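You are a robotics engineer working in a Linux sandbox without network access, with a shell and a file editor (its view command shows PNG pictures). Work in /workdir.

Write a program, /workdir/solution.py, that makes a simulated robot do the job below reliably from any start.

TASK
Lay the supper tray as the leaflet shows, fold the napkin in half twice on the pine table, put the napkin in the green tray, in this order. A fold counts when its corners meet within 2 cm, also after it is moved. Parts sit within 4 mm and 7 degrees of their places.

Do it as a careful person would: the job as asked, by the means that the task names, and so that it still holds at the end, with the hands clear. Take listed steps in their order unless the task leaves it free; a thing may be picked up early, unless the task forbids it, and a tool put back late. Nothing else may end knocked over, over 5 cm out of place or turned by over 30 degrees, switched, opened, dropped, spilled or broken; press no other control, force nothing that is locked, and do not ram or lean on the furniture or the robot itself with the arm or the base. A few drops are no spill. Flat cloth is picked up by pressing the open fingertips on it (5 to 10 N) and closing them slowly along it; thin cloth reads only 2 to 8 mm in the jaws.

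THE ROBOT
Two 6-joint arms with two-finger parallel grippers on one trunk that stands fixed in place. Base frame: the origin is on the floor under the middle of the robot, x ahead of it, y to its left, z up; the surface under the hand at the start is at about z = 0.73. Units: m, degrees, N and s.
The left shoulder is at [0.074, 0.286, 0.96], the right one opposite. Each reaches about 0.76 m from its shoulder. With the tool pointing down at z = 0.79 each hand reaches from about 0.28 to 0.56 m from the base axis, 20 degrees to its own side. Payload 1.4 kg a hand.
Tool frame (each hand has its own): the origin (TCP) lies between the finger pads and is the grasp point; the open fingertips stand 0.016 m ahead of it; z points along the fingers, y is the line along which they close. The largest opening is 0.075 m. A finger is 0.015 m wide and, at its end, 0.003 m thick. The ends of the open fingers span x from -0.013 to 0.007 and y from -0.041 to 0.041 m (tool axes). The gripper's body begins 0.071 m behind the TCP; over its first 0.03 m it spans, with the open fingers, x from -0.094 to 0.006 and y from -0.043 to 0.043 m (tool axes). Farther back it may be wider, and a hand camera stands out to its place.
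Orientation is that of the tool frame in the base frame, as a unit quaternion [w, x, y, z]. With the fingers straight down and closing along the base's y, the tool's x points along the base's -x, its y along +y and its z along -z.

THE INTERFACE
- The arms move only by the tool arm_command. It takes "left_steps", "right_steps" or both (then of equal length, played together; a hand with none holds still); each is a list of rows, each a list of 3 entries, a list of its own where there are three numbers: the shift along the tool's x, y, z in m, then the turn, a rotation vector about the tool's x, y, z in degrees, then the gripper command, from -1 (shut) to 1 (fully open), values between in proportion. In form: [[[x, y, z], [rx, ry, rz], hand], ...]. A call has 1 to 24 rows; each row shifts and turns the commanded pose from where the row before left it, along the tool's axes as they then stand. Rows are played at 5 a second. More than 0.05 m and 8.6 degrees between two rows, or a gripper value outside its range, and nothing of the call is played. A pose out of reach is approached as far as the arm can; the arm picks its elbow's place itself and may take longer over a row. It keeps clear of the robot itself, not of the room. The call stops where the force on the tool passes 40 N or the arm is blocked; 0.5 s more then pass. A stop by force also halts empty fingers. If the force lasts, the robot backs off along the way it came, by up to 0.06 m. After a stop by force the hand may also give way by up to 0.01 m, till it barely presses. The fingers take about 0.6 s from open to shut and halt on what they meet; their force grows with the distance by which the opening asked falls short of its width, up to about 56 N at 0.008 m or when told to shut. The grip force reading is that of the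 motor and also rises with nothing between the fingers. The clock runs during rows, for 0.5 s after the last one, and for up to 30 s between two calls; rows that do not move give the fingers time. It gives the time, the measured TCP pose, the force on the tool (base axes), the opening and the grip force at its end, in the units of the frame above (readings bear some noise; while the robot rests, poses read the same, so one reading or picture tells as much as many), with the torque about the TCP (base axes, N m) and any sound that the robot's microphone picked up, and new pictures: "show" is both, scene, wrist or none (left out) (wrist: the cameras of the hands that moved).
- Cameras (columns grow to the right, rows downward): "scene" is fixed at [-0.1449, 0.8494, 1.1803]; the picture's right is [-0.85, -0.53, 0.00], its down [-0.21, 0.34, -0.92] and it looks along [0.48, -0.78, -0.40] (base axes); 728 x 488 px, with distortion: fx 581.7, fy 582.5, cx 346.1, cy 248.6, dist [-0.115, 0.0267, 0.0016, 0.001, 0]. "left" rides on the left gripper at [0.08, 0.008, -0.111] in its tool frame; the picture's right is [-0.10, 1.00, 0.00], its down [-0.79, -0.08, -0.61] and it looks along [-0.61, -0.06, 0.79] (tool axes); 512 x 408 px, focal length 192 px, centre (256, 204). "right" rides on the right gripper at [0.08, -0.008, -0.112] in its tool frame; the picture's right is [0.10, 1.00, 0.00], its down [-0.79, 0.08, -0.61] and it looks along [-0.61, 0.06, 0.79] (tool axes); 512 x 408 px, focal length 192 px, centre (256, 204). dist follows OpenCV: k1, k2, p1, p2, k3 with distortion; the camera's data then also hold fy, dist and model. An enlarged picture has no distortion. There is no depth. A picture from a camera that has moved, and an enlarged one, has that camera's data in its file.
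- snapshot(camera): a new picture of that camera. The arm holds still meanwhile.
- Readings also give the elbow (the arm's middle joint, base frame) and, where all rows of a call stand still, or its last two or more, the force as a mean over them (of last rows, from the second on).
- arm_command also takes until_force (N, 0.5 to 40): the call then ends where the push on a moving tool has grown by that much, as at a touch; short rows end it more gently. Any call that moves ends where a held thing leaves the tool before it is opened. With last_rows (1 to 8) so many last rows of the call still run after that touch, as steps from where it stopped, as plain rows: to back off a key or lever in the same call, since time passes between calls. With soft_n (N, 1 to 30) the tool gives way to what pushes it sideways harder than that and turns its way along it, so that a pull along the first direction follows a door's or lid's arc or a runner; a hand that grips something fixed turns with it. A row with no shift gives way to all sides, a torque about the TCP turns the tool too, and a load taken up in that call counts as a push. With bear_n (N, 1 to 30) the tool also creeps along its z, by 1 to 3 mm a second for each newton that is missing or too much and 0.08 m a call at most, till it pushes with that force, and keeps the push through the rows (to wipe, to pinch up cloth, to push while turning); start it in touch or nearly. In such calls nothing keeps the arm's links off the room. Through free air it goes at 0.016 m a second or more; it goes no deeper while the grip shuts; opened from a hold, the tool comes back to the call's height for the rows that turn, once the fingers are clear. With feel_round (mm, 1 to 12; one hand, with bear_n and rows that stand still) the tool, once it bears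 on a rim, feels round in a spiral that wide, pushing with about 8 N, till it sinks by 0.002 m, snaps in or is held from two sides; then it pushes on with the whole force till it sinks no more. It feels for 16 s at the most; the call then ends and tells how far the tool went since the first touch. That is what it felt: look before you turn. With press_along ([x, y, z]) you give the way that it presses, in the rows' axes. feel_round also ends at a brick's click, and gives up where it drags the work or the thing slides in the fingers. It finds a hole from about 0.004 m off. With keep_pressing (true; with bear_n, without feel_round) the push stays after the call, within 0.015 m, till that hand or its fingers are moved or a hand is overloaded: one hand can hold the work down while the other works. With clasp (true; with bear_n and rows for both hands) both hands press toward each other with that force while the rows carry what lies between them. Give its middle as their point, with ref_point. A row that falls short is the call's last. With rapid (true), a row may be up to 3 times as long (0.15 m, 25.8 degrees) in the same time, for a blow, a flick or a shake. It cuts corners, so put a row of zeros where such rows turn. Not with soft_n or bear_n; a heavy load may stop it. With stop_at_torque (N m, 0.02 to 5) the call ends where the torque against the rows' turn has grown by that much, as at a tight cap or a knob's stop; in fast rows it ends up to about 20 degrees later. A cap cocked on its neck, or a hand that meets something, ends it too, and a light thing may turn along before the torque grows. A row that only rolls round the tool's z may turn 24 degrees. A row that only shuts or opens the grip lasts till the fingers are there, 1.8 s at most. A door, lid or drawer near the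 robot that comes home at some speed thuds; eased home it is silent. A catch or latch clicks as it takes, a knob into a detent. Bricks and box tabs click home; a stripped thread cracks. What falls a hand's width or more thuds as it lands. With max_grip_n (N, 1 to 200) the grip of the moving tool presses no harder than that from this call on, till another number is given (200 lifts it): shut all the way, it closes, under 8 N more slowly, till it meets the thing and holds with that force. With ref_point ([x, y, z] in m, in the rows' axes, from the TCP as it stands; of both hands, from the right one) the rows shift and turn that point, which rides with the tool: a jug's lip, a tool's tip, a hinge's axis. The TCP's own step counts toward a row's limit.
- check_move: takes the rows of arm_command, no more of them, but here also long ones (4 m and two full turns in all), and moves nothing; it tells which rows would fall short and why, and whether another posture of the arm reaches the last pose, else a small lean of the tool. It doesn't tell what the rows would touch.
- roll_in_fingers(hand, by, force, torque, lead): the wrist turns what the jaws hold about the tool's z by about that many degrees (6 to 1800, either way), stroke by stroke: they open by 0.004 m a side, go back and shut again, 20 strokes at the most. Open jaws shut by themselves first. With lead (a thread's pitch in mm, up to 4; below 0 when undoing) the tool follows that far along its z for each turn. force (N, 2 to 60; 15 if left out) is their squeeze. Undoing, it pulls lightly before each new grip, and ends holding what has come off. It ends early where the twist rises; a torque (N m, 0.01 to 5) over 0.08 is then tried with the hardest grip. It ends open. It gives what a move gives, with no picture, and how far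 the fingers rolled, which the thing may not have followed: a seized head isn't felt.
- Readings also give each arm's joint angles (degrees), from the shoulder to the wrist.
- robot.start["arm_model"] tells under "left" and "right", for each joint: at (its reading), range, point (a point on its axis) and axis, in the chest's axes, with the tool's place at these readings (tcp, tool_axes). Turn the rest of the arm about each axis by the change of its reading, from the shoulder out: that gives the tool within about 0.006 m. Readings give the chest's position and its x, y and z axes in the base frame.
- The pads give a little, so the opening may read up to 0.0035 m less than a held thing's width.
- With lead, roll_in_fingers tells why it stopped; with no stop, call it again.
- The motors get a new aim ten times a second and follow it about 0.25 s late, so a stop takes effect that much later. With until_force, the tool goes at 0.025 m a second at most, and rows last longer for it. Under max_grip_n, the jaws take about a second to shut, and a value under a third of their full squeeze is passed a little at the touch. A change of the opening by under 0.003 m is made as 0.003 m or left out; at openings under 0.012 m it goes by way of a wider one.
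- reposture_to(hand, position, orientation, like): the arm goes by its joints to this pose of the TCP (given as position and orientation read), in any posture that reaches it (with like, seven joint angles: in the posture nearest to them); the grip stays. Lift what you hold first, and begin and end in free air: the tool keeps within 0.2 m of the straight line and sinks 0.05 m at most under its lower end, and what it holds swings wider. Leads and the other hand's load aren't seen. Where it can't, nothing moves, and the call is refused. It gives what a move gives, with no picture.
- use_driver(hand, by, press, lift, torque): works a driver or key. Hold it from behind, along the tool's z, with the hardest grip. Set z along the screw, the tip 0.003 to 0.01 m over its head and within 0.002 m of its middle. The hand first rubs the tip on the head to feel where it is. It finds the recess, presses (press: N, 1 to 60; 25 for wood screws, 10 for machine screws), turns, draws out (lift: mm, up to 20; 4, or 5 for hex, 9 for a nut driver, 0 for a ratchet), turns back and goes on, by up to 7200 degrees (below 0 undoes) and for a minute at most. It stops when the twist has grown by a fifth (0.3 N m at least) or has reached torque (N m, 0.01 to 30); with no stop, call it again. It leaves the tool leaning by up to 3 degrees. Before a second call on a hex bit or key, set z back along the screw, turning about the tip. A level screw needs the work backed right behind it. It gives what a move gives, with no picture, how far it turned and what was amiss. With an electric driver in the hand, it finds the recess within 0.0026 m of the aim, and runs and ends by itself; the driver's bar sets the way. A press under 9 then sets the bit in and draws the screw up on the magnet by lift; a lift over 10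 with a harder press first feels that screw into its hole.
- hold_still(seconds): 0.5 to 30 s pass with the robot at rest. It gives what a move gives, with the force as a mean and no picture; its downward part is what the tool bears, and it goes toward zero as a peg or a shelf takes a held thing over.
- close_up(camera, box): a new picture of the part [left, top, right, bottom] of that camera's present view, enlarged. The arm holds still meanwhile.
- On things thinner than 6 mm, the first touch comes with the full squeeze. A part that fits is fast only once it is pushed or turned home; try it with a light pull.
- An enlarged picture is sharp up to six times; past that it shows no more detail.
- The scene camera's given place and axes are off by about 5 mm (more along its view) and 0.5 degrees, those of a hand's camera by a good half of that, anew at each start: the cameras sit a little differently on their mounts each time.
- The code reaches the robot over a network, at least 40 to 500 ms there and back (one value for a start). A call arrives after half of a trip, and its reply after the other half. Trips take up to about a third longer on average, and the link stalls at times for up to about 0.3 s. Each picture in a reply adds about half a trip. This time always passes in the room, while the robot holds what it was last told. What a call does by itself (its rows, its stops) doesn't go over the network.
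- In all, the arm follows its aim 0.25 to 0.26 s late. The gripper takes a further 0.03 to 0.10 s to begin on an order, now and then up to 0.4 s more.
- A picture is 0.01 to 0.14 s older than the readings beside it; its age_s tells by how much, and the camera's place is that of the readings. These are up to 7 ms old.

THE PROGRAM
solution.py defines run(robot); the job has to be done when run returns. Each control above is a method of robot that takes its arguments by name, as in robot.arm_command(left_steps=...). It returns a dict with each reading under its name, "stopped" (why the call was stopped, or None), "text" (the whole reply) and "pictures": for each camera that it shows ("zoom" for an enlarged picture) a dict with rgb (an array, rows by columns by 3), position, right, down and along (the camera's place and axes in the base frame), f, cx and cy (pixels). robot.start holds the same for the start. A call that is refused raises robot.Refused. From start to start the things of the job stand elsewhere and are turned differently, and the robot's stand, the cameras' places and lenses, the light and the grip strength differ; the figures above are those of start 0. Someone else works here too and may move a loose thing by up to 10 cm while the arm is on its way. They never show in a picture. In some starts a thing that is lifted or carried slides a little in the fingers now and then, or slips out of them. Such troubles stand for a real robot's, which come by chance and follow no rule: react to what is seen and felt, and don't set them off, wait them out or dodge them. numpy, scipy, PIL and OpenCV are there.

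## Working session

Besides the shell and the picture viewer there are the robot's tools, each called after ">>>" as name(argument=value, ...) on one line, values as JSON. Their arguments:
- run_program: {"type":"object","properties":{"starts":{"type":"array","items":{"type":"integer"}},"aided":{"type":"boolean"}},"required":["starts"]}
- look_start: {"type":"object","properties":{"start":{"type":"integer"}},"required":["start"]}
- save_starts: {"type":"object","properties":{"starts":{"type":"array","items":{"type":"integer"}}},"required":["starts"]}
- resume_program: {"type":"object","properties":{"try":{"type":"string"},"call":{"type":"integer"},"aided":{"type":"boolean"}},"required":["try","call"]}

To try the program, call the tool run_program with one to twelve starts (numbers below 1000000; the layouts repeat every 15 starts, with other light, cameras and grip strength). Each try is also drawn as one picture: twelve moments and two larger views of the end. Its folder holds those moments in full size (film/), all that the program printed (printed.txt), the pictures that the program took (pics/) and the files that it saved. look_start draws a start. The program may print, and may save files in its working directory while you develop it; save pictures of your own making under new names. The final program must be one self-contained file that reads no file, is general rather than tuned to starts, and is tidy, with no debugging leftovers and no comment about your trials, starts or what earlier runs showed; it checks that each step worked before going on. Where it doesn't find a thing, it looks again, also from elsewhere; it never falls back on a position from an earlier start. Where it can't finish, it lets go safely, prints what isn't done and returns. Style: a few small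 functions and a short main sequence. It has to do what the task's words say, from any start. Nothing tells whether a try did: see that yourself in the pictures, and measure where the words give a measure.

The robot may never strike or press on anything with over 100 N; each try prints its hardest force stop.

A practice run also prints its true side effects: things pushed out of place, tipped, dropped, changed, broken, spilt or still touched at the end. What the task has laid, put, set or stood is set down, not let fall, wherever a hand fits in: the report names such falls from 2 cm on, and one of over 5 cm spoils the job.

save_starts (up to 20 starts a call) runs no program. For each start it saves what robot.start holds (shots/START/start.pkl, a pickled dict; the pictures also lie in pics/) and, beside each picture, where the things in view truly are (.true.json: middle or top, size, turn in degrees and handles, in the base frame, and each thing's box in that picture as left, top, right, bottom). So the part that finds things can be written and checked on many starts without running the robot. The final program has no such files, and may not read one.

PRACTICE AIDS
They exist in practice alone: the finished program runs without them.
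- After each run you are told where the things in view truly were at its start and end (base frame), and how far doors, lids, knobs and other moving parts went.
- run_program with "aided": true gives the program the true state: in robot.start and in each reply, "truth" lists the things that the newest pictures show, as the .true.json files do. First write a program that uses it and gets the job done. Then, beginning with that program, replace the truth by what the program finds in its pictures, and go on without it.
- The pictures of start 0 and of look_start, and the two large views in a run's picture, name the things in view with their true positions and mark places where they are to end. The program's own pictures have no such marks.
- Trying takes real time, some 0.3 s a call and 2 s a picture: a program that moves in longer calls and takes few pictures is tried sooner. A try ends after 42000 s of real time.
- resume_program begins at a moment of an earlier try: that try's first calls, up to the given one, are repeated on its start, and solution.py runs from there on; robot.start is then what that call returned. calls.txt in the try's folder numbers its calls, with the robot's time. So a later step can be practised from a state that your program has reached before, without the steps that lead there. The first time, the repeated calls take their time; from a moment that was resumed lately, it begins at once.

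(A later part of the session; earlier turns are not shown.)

>>> run_program(starts=[136,137,138,139,140,141,142,144,145,147,148,149], aided=true)

```text
start 136: the program ran to its end; ended at 380 s after 274 calls; force stops 0; side effects: none; picture: runs/032_start136/film.png
truly, at the start (base frame, m): rice bowl middle [0.477, -0.196, 0.757], turned 130.0 degrees; relish dish middle [0.606, -0.365, 0.743], turned -120.0 degrees; tea cup middle [0.466, -0.363, 0.759], turned 29.0 degrees; long chopstick middle [0.221, 0.05, 0.747], turned 74.0 degrees; long chopstick middle [0.257, 0.04, 0.747], turned 74.0 degrees; napkin middle [0.42, 0.042, 0.734], its own corners [[0.575, -0.134, 0.731], [0.593, 0.187, 0.731], [0.283, 0.211, 0.759], [0.253, -0.107, 0.731]], 100% lying open; pine table top [0.548, -0.01, 0.73], turned 90.0 degrees; basket top [0.294, 0.297, 0.735], turned -102.0 degrees; supper tray middle [0.283, -0.285, 0.742], turned -90.0 degrees; chopstick stand middle [0.239, 0.045, 0.736], turned -106.0 degrees; green tray middle [0.294, 0.297, 0.745], turned -102.0 degrees
truly, at the end (base frame, m): rice bowl middle [0.306, -0.207, 0.762], turned 130.0 degrees; relish dish middle [0.312, -0.303, 0.748], turned -165.0 degrees; tea cup middle [0.312, -0.378, 0.764], turned 29.0 degrees; long chopstick middle [0.221, -0.287, 0.753], turned 90.0 degrees; long chopstick middle [0.231, -0.285, 0.753], turned 90.0 degrees; napkin middle [0.278, 0.088, 0.738], its own corners [[0.387, 0.054, 0.731], [0.384, 0.054, 0.733], [0.376, 0.074, 0.733], [0.377, 0.056, 0.731]], 27% lying open; pine table top [0.548, -0.01, 0.73], turned 90.0 degrees; basket top [0.294, 0.297, 0.735], turned -102.0 degrees; chopstick stand middle [0.239, 0.045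, 0.736], turned -106.0 degrees; supper tray middle [0.283, -0.285, 0.742], turned -90.0 degrees; green tray middle [0.294, 0.297, 0.745], turned -102.0 degrees

start 137: the program ran to its end; ended at 324 s after 286 calls; force stops 0; side effects: none; picture: runs/032_start137/film.png
truly, at the start (base frame, m): rice bowl middle [0.527, -0.211, 0.757], turned 98.0 degrees; relish dish middle [0.48, -0.416, 0.743], turned 88.0 degrees; tea cup middle [0.563, -0.382, 0.759], turned 96.0 degrees; long chopstick middle [0.27, -0.046, 0.747], turned 100.0 degrees; long chopstick middle [0.308, -0.04, 0.747], turned 100.0 degrees; napkin middle [0.457, 0.002, 0.736], its own corners [[0.628, -0.159, 0.731], [0.611, 0.164, 0.732], [0.297, 0.149, 0.75], [0.314, -0.163, 0.755]], 98% lying open; pine table top [0.598, -0.06, 0.73], turned 90.0 degrees; basket top [0.368, 0.228, 0.735], turned -87.0 degrees; supper tray middle [0.333, -0.335, 0.742], turned -90.0 degrees; chopstick stand middle [0.289, -0.043, 0.736], turned -80.0 degrees; green tray middle [0.368, 0.228, 0.745], turned -87.0 degrees
truly, at the end (base frame, m): rice bowl middle [0.355, -0.256, 0.762], turned 99.0 degrees; relish dish middle [0.363, -0.351, 0.748], turned 88.0 degrees; tea cup middle [0.363, -0.43, 0.764], turned 96.0 degrees; long chopstick middle [0.269, -0.334, 0.753], turned 90.0 degrees; long chopstick middle [0.28, -0.335, 0.753], turned 90.0 degrees; napkin middle [0.357, 0.231, 0.739], its own corners [[0.431, 0.148, 0.737], [0.432, 0.149, 0.738], [0.441, 0.17, 0.737], [0.425, 0.149, 0.736]], 27% lying open; pine table top [0.598, -0.06, 0.73], turned 90.0 degrees; basket top [0.368, 0.228, 0.735], turned -87.0 degrees; green tray middle [0.368, 0.228, 0.745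], turned -87.0 degrees; chopstick stand middle [0.289, -0.043, 0.736], turned -80.0 degrees; supper tray middle [0.333, -0.335, 0.742], turned -90.0 degrees

start 138: the program ran to its end; ended at 330 s after 264 calls; force stops 0; side effects: none; picture: runs/032_start138/film.png
truly, at the start (base frame, m): rice bowl middle [0.502, -0.192, 0.757], turned 67.0 degrees; relish dish middle [0.44, -0.312, 0.743], turned 60.0 degrees; tea cup middle [0.56, -0.415, 0.759], turned -74.0 degrees; long chopstick middle [0.233, 0.084, 0.747], turned 101.0 degrees; long chopstick middle [0.271, 0.092, 0.747], turned 101.0 degrees; napkin middle [0.417, 0.042, 0.732], its own corners [[0.544, -0.156, 0.731], [0.61, 0.159, 0.731], [0.3, 0.223, 0.751], [0.233, -0.076, 0.731]], 100% lying open; pine table top [0.548, -0.01, 0.73], turned 90.0 degrees; basket top [0.363, 0.327, 0.735], turned -91.0 degrees; chopstick stand middle [0.252, 0.088, 0.736], turned -79.0 degrees; supper tray middle [0.283, -0.285, 0.742], turned -90.0 degrees; green tray middle [0.363, 0.327, 0.745], turned -91.0 degrees
truly, at the end (base frame, m): rice bowl middle [0.306, -0.208, 0.762], turned 69.0 degrees; relish dish middle [0.314, -0.302, 0.748], turned 60.0 degrees; tea cup middle [0.315, -0.378, 0.764], turned -73.0 degrees; long chopstick middle [0.221, -0.286, 0.753], turned 90.0 degrees; long chopstick middle [0.232, -0.286, 0.753], turned 90.0 degrees; napkin middle [0.479, -0.321, 0.734], its own corners [[0.552, -0.407, 0.731], [0.55, -0.411, 0.732], [0.546, -0.4, 0.734], [0.544, -0.397, 0.731]], 27% lying open; pine table top [0.548, -0.01, 0.73], turned 90.0 degrees; basket top [0.363, 0.327, 0.735], turned -91.0 degrees; supper tray middle [0.283, -0.285, 0.742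], turned -90.0 degrees; chopstick stand middle [0.252, 0.088, 0.736], turned -79.0 degrees; green tray middle [0.363, 0.327, 0.745], turned -91.0 degrees

start 139: the program ran to its end; ended at 789 s after 549 calls; force stops 1, the hardest at 40 N; side effects: none; picture: runs/032_start139/film.png
truly, at the start (base frame, m): rice bowl middle [0.593, -0.245, 0.757], turned -170.0 degrees; relish dish middle [0.555, -0.375, 0.743], turned 107.0 degrees; tea cup middle [0.656, -0.368, 0.759], turned 129.0 degrees; long chopstick middle [0.318, -0.061, 0.747], turned 112.0 degrees; long chopstick middle [0.354, -0.047, 0.747], turned 112.0 degrees; napkin middle [0.572, -0.002, 0.731], its own corners [[0.726, -0.18, 0.731], [0.748, 0.142, 0.731], [0.426, 0.169, 0.735], [0.405, -0.153, 0.731]], 100% lying open; pine table top [0.648, -0.06, 0.73], turned 90.0 degrees; basket top [0.424, 0.273, 0.735], turned -80.0 degrees; chopstick stand middle [0.336, -0.054, 0.736], turned -68.0 degrees; supper tray middle [0.383, -0.335, 0.742], turned -90.0 degrees; green tray middle [0.424, 0.273, 0.745], turned -80.0 degrees
truly, at the end (base frame, m): rice bowl middle [0.405, -0.256, 0.762], turned -166.0 degrees; tea cup middle [0.411, -0.429, 0.764], turned 125.0 degrees; long chopstick middle [0.324, -0.333, 0.753], turned 90.0 degrees; long chopstick middle [0.331, -0.333, 0.753], turned 90.0 degrees; napkin middle [0.56, 0.069, 0.731], its own corners [[0.717, -0.107, 0.731], [0.724, 0.213, 0.731], [0.422, 0.244, 0.735], [0.399, -0.07, 0.731]], 98% lying open; pine table top [0.648, -0.06, 0.73], turned 90.0 degrees; basket top [0.415, 0.347, 0.735], turned -77.0 degrees; chopstick stand middle [0.336, -0.054, 0.736], turned -68.0 degrees; green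 tray middle [0.415, 0.347, 0.745], turned -77.0 degrees; supper tray middle [0.383, -0.335, 0.742], turned -90.0 degrees; supper tray leaflet middle [0.882, -0.099, 0.863], turned -101.0 degrees

start 140: the program ran to its end; ended at 360 s after 252 calls; force stops 0; side effects: none; picture: runs/032_start140/film.png
truly, at the start (base frame, m): rice bowl middle [0.551, -0.182, 0.757], turned -3.0 degrees; relish dish middle [0.693, -0.255, 0.743], turned -23.0 degrees; tea cup middle [0.689, -0.398, 0.759], turned 164.0 degrees; long chopstick middle [0.317, 0.026, 0.747], turned 75.0 degrees; long chopstick middle [0.354, 0.016, 0.747], turned 75.0 degrees; napkin middle [0.565, 0.021, 0.73], its own corners [[0.734, -0.143, 0.731], [0.727, 0.179, 0.731], [0.404, 0.177, 0.731], [0.412, -0.144, 0.731]], 100% lying open; pine table top [0.648, -0.01, 0.73], turned 90.0 degrees; basket top [0.406, 0.296, 0.735], turned -75.0 degrees; supper tray middle [0.383, -0.285, 0.742], turned -90.0 degrees; chopstick stand middle [0.335, 0.021, 0.736], turned -105.0 degrees; green tray middle [0.406, 0.296, 0.745], turned -75.0 degrees
truly, at the end (base frame, m): rice bowl middle [0.407, -0.207, 0.762], turned -1.0 degrees; relish dish middle [0.414, -0.302, 0.748], turned -9.0 degrees; tea cup middle [0.412, -0.378, 0.764], turned 149.0 degrees; long chopstick middle [0.331, -0.283, 0.753], turned 90.0 degrees; long chopstick middle [0.319, -0.284, 0.753], turned 90.0 degrees; napkin middle [0.395, 0.301, 0.739], its own corners [[0.493, 0.249, 0.737], [0.494, 0.253, 0.738], [0.487, 0.254, 0.739], [0.486, 0.248, 0.736]], 27% lying open; pine table top [0.648, -0.01, 0.73], turned 90.0 degrees; basket top [0.406, 0.296, 0.735], turned -75.0 degrees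; chopstick stand middle [0.335, 0.021, 0.736], turned -105.0 degrees; green tray middle [0.406, 0.296, 0.745], turned -75.0 degrees; supper tray middle [0.383, -0.285, 0.742], turned -90.0 degrees

start 141: the program ran to its end; ended at 367 s after 292 calls; force stops 0; side effects: none; picture: runs/032_start141/film.png
truly, at the start (base frame, m): rice bowl middle [0.517, -0.218, 0.757], turned -164.0 degrees; relish dish middle [0.717, -0.376, 0.743], turned 162.0 degrees; tea cup middle [0.495, -0.363, 0.759], turned 15.0 degrees; long chopstick middle [0.286, -0.032, 0.747], turned 96.0 degrees; long chopstick middle [0.324, -0.028, 0.747], turned 96.0 degrees; napkin middle [0.481, -0.026, 0.74], its own corners [[0.608, -0.142, 0.731], [0.602, 0.091, 0.731], [0.378, 0.108, 0.731], [0.386, -0.133, 0.731]], 55% lying open; pine table top [0.598, -0.06, 0.73], turned 90.0 degrees; basket top [0.439, 0.25, 0.735], turned -102.0 degrees; chopstick stand middle [0.305, -0.03, 0.736], turned -84.0 degrees; supper tray middle [0.333, -0.335, 0.742], turned -90.0 degrees; green tray middle [0.439, 0.25, 0.745], turned -102.0 degrees
truly, at the end (base frame, m): rice bowl middle [0.356, -0.257, 0.762], turned -160.0 degrees; relish dish middle [0.363, -0.354, 0.748], turned -153.0 degrees; tea cup middle [0.362, -0.428, 0.764], turned 14.0 degrees; long chopstick middle [0.27, -0.335, 0.753], turned 90.0 degrees; long chopstick middle [0.281, -0.335, 0.753], turned 89.0 degrees; napkin middle [0.504, -0.284, 0.739], its own corners [[0.655, -0.276, 0.732], [0.467, -0.274, 0.774], [0.432, -0.27, 0.758], [0.646, -0.281, 0.731]], 31% lying open; pine table top [0.598, -0.06, 0.73], turned 90.0 degrees; basket top [0.439, 0.25, 0.735], turned -102.0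 degrees; supper tray middle [0.333, -0.335, 0.742], turned -90.0 degrees; chopstick stand middle [0.305, -0.03, 0.736], turned -84.0 degrees; green tray middle [0.439, 0.25, 0.745], turned -102.0 degrees

start 142: the program ran to its end; ended at 397 s after 258 calls; force stops 0; side effects: none; picture: runs/032_start142/film.png
truly, at the start (base frame, m): rice bowl middle [0.62, -0.2, 0.757], turned -170.0 degrees; relish dish middle [0.544, -0.357, 0.743], turned 109.0 degrees; tea cup middle [0.695, -0.385, 0.759], turned 22.0 degrees; long chopstick middle [0.29, 0.008, 0.747], turned 87.0 degrees; long chopstick middle [0.328, 0.005, 0.747], turned 87.0 degrees; napkin middle [0.507, 0.036, 0.731], its own corners [[0.673, -0.132, 0.731], [0.672, 0.191, 0.731], [0.351, 0.195, 0.735], [0.35, -0.124, 0.731]], 100% lying open; pine table top [0.648, -0.01, 0.73], turned 90.0 degrees; basket top [0.482, 0.301, 0.735], turned -89.0 degrees; chopstick stand middle [0.309, 0.006, 0.736], turned -93.0 degrees; supper tray middle [0.383, -0.285, 0.742], turned -90.0 degrees; green tray middle [0.482, 0.301, 0.745], turned -89.0 degrees
truly, at the end (base frame, m): rice bowl middle [0.405, -0.206, 0.762], turned -169.0 degrees; relish dish middle [0.413, -0.301, 0.748], turned 110.0 degrees; tea cup middle [0.412, -0.379, 0.764], turned 7.0 degrees; long chopstick middle [0.322, -0.283, 0.753], turned 90.0 degrees; long chopstick middle [0.332, -0.283, 0.753], turned 89.0 degrees; napkin middle [0.474, 0.316, 0.739], its own corners [[0.555, 0.239, 0.737], [0.553, 0.24, 0.738], [0.552, 0.249, 0.739], [0.548, 0.242, 0.736]], 26% lying open; pine table top [0.648, -0.01, 0.73], turned 90.0 degrees; basket top [0.482, 0.301, 0.735], turned -89.0 degrees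; supper tray middle [0.383, -0.285, 0.742], turned -90.0 degrees; chopstick stand middle [0.309, 0.006, 0.736], turned -93.0 degrees; green tray middle [0.482, 0.301, 0.745], turned -89.0 degrees

start 144: the program ran to its end; ended at 374 s after 254 calls; force stops 0; side effects: none; picture: runs/032_start144/film.png
truly, at the start (base frame, m): rice bowl middle [0.616, -0.17, 0.757], turned 131.0 degrees; relish dish middle [0.693, -0.307, 0.743], turned 80.0 degrees; tea cup middle [0.561, -0.357, 0.759], turned -165.0 degrees; long chopstick middle [0.319, 0.01, 0.747], turned 93.0 degrees; long chopstick middle [0.357, 0.012, 0.747], turned 93.0 degrees; napkin middle [0.54, 0.046, 0.732], its own corners [[0.688, -0.137, 0.731], [0.719, 0.185, 0.731], [0.404, 0.192, 0.768], [0.368, -0.092, 0.734]], 100% lying open; pine table top [0.648, -0.01, 0.73], turned 90.0 degrees; basket top [0.452, 0.296, 0.735], turned -89.0 degrees; chopstick stand middle [0.338, 0.011, 0.736], turned -87.0 degrees; supper tray middle [0.383, -0.285, 0.742], turned -90.0 degrees; green tray middle [0.452, 0.296, 0.745], turned -89.0 degrees
truly, at the end (base frame, m): rice bowl middle [0.407, -0.207, 0.762], turned 134.0 degrees; relish dish middle [0.413, -0.304, 0.748], turned 171.0 degrees; tea cup middle [0.414, -0.381, 0.764], turned -164.0 degrees; long chopstick middle [0.32, -0.286, 0.753], turned 90.0 degrees; long chopstick middle [0.331, -0.285, 0.753], turned 90.0 degrees; napkin middle [0.441, 0.303, 0.739], its own corners [[0.527, 0.23, 0.737], [0.523, 0.231, 0.738], [0.522, 0.24, 0.739], [0.519, 0.233, 0.736]], 27% lying open; pine table top [0.648, -0.01, 0.73], turned 90.0 degrees; basket top [0.452, 0.296, 0.735], turned -89.0 degrees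; chopstick stand middle [0.338, 0.011, 0.736], turned -87.0 degrees; supper tray middle [0.383, -0.285, 0.742], turned -90.0 degrees; green tray middle [0.452, 0.296, 0.745], turned -89.0 degrees

start 145: the program ran to its end; ended at 20 s after 4 calls; force stops 0; side effects: none; picture: runs/032_start145/film.png
truly, at the start (base frame, m): rice bowl middle [0.601, -0.277, 0.757], turned 127.0 degrees; relish dish middle [0.547, -0.458, 0.743], turned 118.0 degrees; tea cup middle [0.65, -0.457, 0.759], turned 7.0 degrees; long chopstick middle [0.338, -0.084, 0.747], turned 94.0 degrees; long chopstick middle [0.376, -0.081, 0.747], turned 94.0 degrees; napkin middle [0.521, -0.045, 0.735], its own corners [[0.669, -0.227, 0.731], [0.698, 0.095, 0.731], [0.385, 0.123, 0.751], [0.356, -0.188, 0.741]], 100% lying open; pine table top [0.648, -0.11, 0.73], turned 90.0 degrees; basket top [0.413, 0.197, 0.735], turned -92.0 degrees; chopstick stand middle [0.357, -0.082, 0.736], turned -86.0 degrees; supper tray middle [0.383, -0.385, 0.742], turned -90.0 degrees; green tray middle [0.413, 0.197, 0.745], turned -92.0 degrees
truly, at the end (base frame, m): rice bowl middle [0.601, -0.277, 0.757], turned 127.0 degrees; relish dish middle [0.547, -0.458, 0.743], turned 118.0 degrees; tea cup middle [0.65, -0.457, 0.759], turned 7.0 degrees; long chopstick middle [0.338, -0.084, 0.747], turned 94.0 degrees; long chopstick middle [0.376, -0.081, 0.747], turned 94.0 degrees; napkin middle [0.521, -0.045, 0.735], its own corners [[0.669, -0.227, 0.731], [0.698, 0.095, 0.731], [0.385, 0.123, 0.751], [0.356, -0.188, 0.741]], 100% lying open; pine table top [0.648, -0.11, 0.73], turned 90.0 degrees; basket top [0.413, 0.197, 0.735], turned -92.0 degrees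; green tray middle [0.413, 0.197, 0.745], turned -92.0 degrees; supper tray middle [0.383, -0.385, 0.742], turned -90.0 degrees; chopstick stand middle [0.357, -0.082, 0.736], turned -86.0 degrees

start 147: the program ran to its end; ended at 379 s after 280 calls; force stops 0; side effects: none; picture: runs/032_start147/film.png
truly, at the start (base frame, m): rice bowl middle [0.494, -0.279, 0.757], turned 98.0 degrees; relish dish middle [0.625, -0.34, 0.743], turned -23.0 degrees; tea cup middle [0.429, -0.463, 0.759], turned -127.0 degrees; long chopstick middle [0.204, -0.093, 0.747], turned 101.0 degrees; long chopstick middle [0.241, -0.086, 0.747], turned 101.0 degrees; napkin middle [0.46, -0.045, 0.733], its own corners [[0.608, -0.227, 0.731], [0.638, 0.094, 0.731], [0.33, 0.125, 0.761], [0.288, -0.188, 0.731]], 100% lying open; pine table top [0.548, -0.11, 0.73], turned 90.0 degrees; basket top [0.413, 0.203, 0.735], turned -70.0 degrees; chopstick stand middle [0.222, -0.09, 0.736], turned -79.0 degrees; supper tray middle [0.283, -0.385, 0.742], turned -90.0 degrees; green tray middle [0.413, 0.203, 0.745], turned -70.0 degrees
truly, at the end (base frame, m): rice bowl middle [0.306, -0.308, 0.762], turned 98.0 degrees; relish dish middle [0.314, -0.404, 0.748], turned -83.0 degrees; tea cup middle [0.312, -0.477, 0.764], turned -128.0 degrees; long chopstick middle [0.22, -0.383, 0.753], turned 90.0 degrees; long chopstick middle [0.232, -0.384, 0.753], turned 90.0 degrees; napkin middle [0.407, 0.209, 0.739], its own corners [[0.509, 0.158, 0.737], [0.508, 0.16, 0.738], [0.508, 0.19, 0.737], [0.498, 0.156, 0.736]], 28% lying open; pine table top [0.548, -0.11, 0.73], turned 90.0 degrees; basket top [0.413, 0.203, 0.735], turned -70.0 degrees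; supper tray middle [0.283, -0.385, 0.742], turned -90.0 degrees; chopstick stand middle [0.222, -0.09, 0.736], turned -79.0 degrees; green tray middle [0.413, 0.203, 0.745], turned -70.0 degrees

start 148: the program ran to its end; ended at 350 s after 250 calls; force stops 0; side effects: none; picture: runs/032_start148/film.png
truly, at the start (base frame, m): rice bowl middle [0.527, -0.175, 0.757], turned 95.0 degrees; relish dish middle [0.569, -0.304, 0.743], turned 71.0 degrees; tea cup middle [0.519, -0.417, 0.759], turned -30.0 degrees; long chopstick middle [0.225, 0.083, 0.747], turned 114.0 degrees; long chopstick middle [0.26, 0.098, 0.747], turned 114.0 degrees; napkin middle [0.453, 0.034, 0.731], its own corners [[0.646, -0.102, 0.731], [0.589, 0.216, 0.731], [0.271, 0.164, 0.731], [0.328, -0.147, 0.741]], 100% lying open; pine table top [0.548, -0.01, 0.73], turned 90.0 degrees; basket top [0.353, 0.321, 0.735], turned -91.0 degrees; chopstick stand middle [0.242, 0.091, 0.736], turned -66.0 degrees; supper tray middle [0.283, -0.285, 0.742], turned -90.0 degrees; green tray middle [0.353, 0.321, 0.745], turned -91.0 degrees
truly, at the end (base frame, m): rice bowl middle [0.305, -0.208, 0.762], turned 96.0 degrees; relish dish middle [0.312, -0.302, 0.748], turned 86.0 degrees; tea cup middle [0.313, -0.378, 0.764], turned -29.0 degrees; long chopstick middle [0.22, -0.284, 0.753], turned 90.0 degrees; long chopstick middle [0.257, 0.098, 0.747], turned 112.0 degrees; napkin middle [0.349, 0.332, 0.738], its own corners [[0.429, 0.253, 0.737], [0.43, 0.256, 0.738], [0.423, 0.261, 0.739], [0.421, 0.255, 0.736]], 26% lying open; pine table top [0.548, -0.01, 0.73], turned 90.0 degrees; basket top [0.353, 0.321, 0.735], turned -91.0 degrees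; chopstick stand middle [0.242, 0.091, 0.736], turned -66.0 degrees; green tray middle [0.353, 0.321, 0.745], turned -91.0 degrees; supper tray middle [0.283, -0.285, 0.742], turned -90.0 degrees

start 149: the program ran to its end; ended at 382 s after 277 calls; force stops 0; side effects: none; picture: runs/032_start149/film.png
truly, at the start (base frame, m): rice bowl middle [0.632, -0.486, 0.757], turned 58.0 degrees; relish dish middle [0.623, -0.267, 0.743], turned 57.0 degrees; tea cup middle [0.487, -0.494, 0.759], turned -146.0 degrees; long chopstick middle [0.266, -0.039, 0.747], turned 115.0 degrees; long chopstick middle [0.301, -0.023, 0.747], turned 115.0 degrees; napkin middle [0.518, -0.054, 0.731], its own corners [[0.684, -0.222, 0.731], [0.684, 0.1, 0.731], [0.365, 0.099, 0.753], [0.362, -0.216, 0.731]], 100% lying open; pine table top [0.598, -0.11, 0.73], turned 90.0 degrees; basket top [0.373, 0.207, 0.735], turned -82.0 degrees; chopstick stand middle [0.284, -0.031, 0.736], turned -65.0 degrees; supper tray middle [0.333, -0.385, 0.742], turned -90.0 degrees; green tray middle [0.373, 0.207, 0.745], turned -82.0 degrees
truly, at the end (base frame, m): rice bowl middle [0.356, -0.307, 0.762], turned 57.0 degrees; relish dish middle [0.362, -0.404, 0.748], turned -18.0 degrees; tea cup middle [0.363, -0.48, 0.764], turned -176.0 degrees; long chopstick middle [0.272, -0.386, 0.753], turned 90.0 degrees; long chopstick middle [0.283, -0.388, 0.753], turned 90.0 degrees; napkin middle [0.371, 0.211, 0.739], its own corners [[0.46, 0.14, 0.737], [0.46, 0.144, 0.737], [0.465, 0.169, 0.738], [0.454, 0.141, 0.736]], 27% lying open; pine table top [0.598, -0.11, 0.73], turned 90.0 degrees; basket top [0.373, 0.207, 0.735], turned -82.0 degrees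; chopstick stand middle [0.284, -0.031, 0.736], turned -65.0 degrees; supper tray middle [0.333, -0.385, 0.742], turned -90.0 degrees; green tray middle [0.373, 0.207, 0.745], turned -82.0 degrees
```

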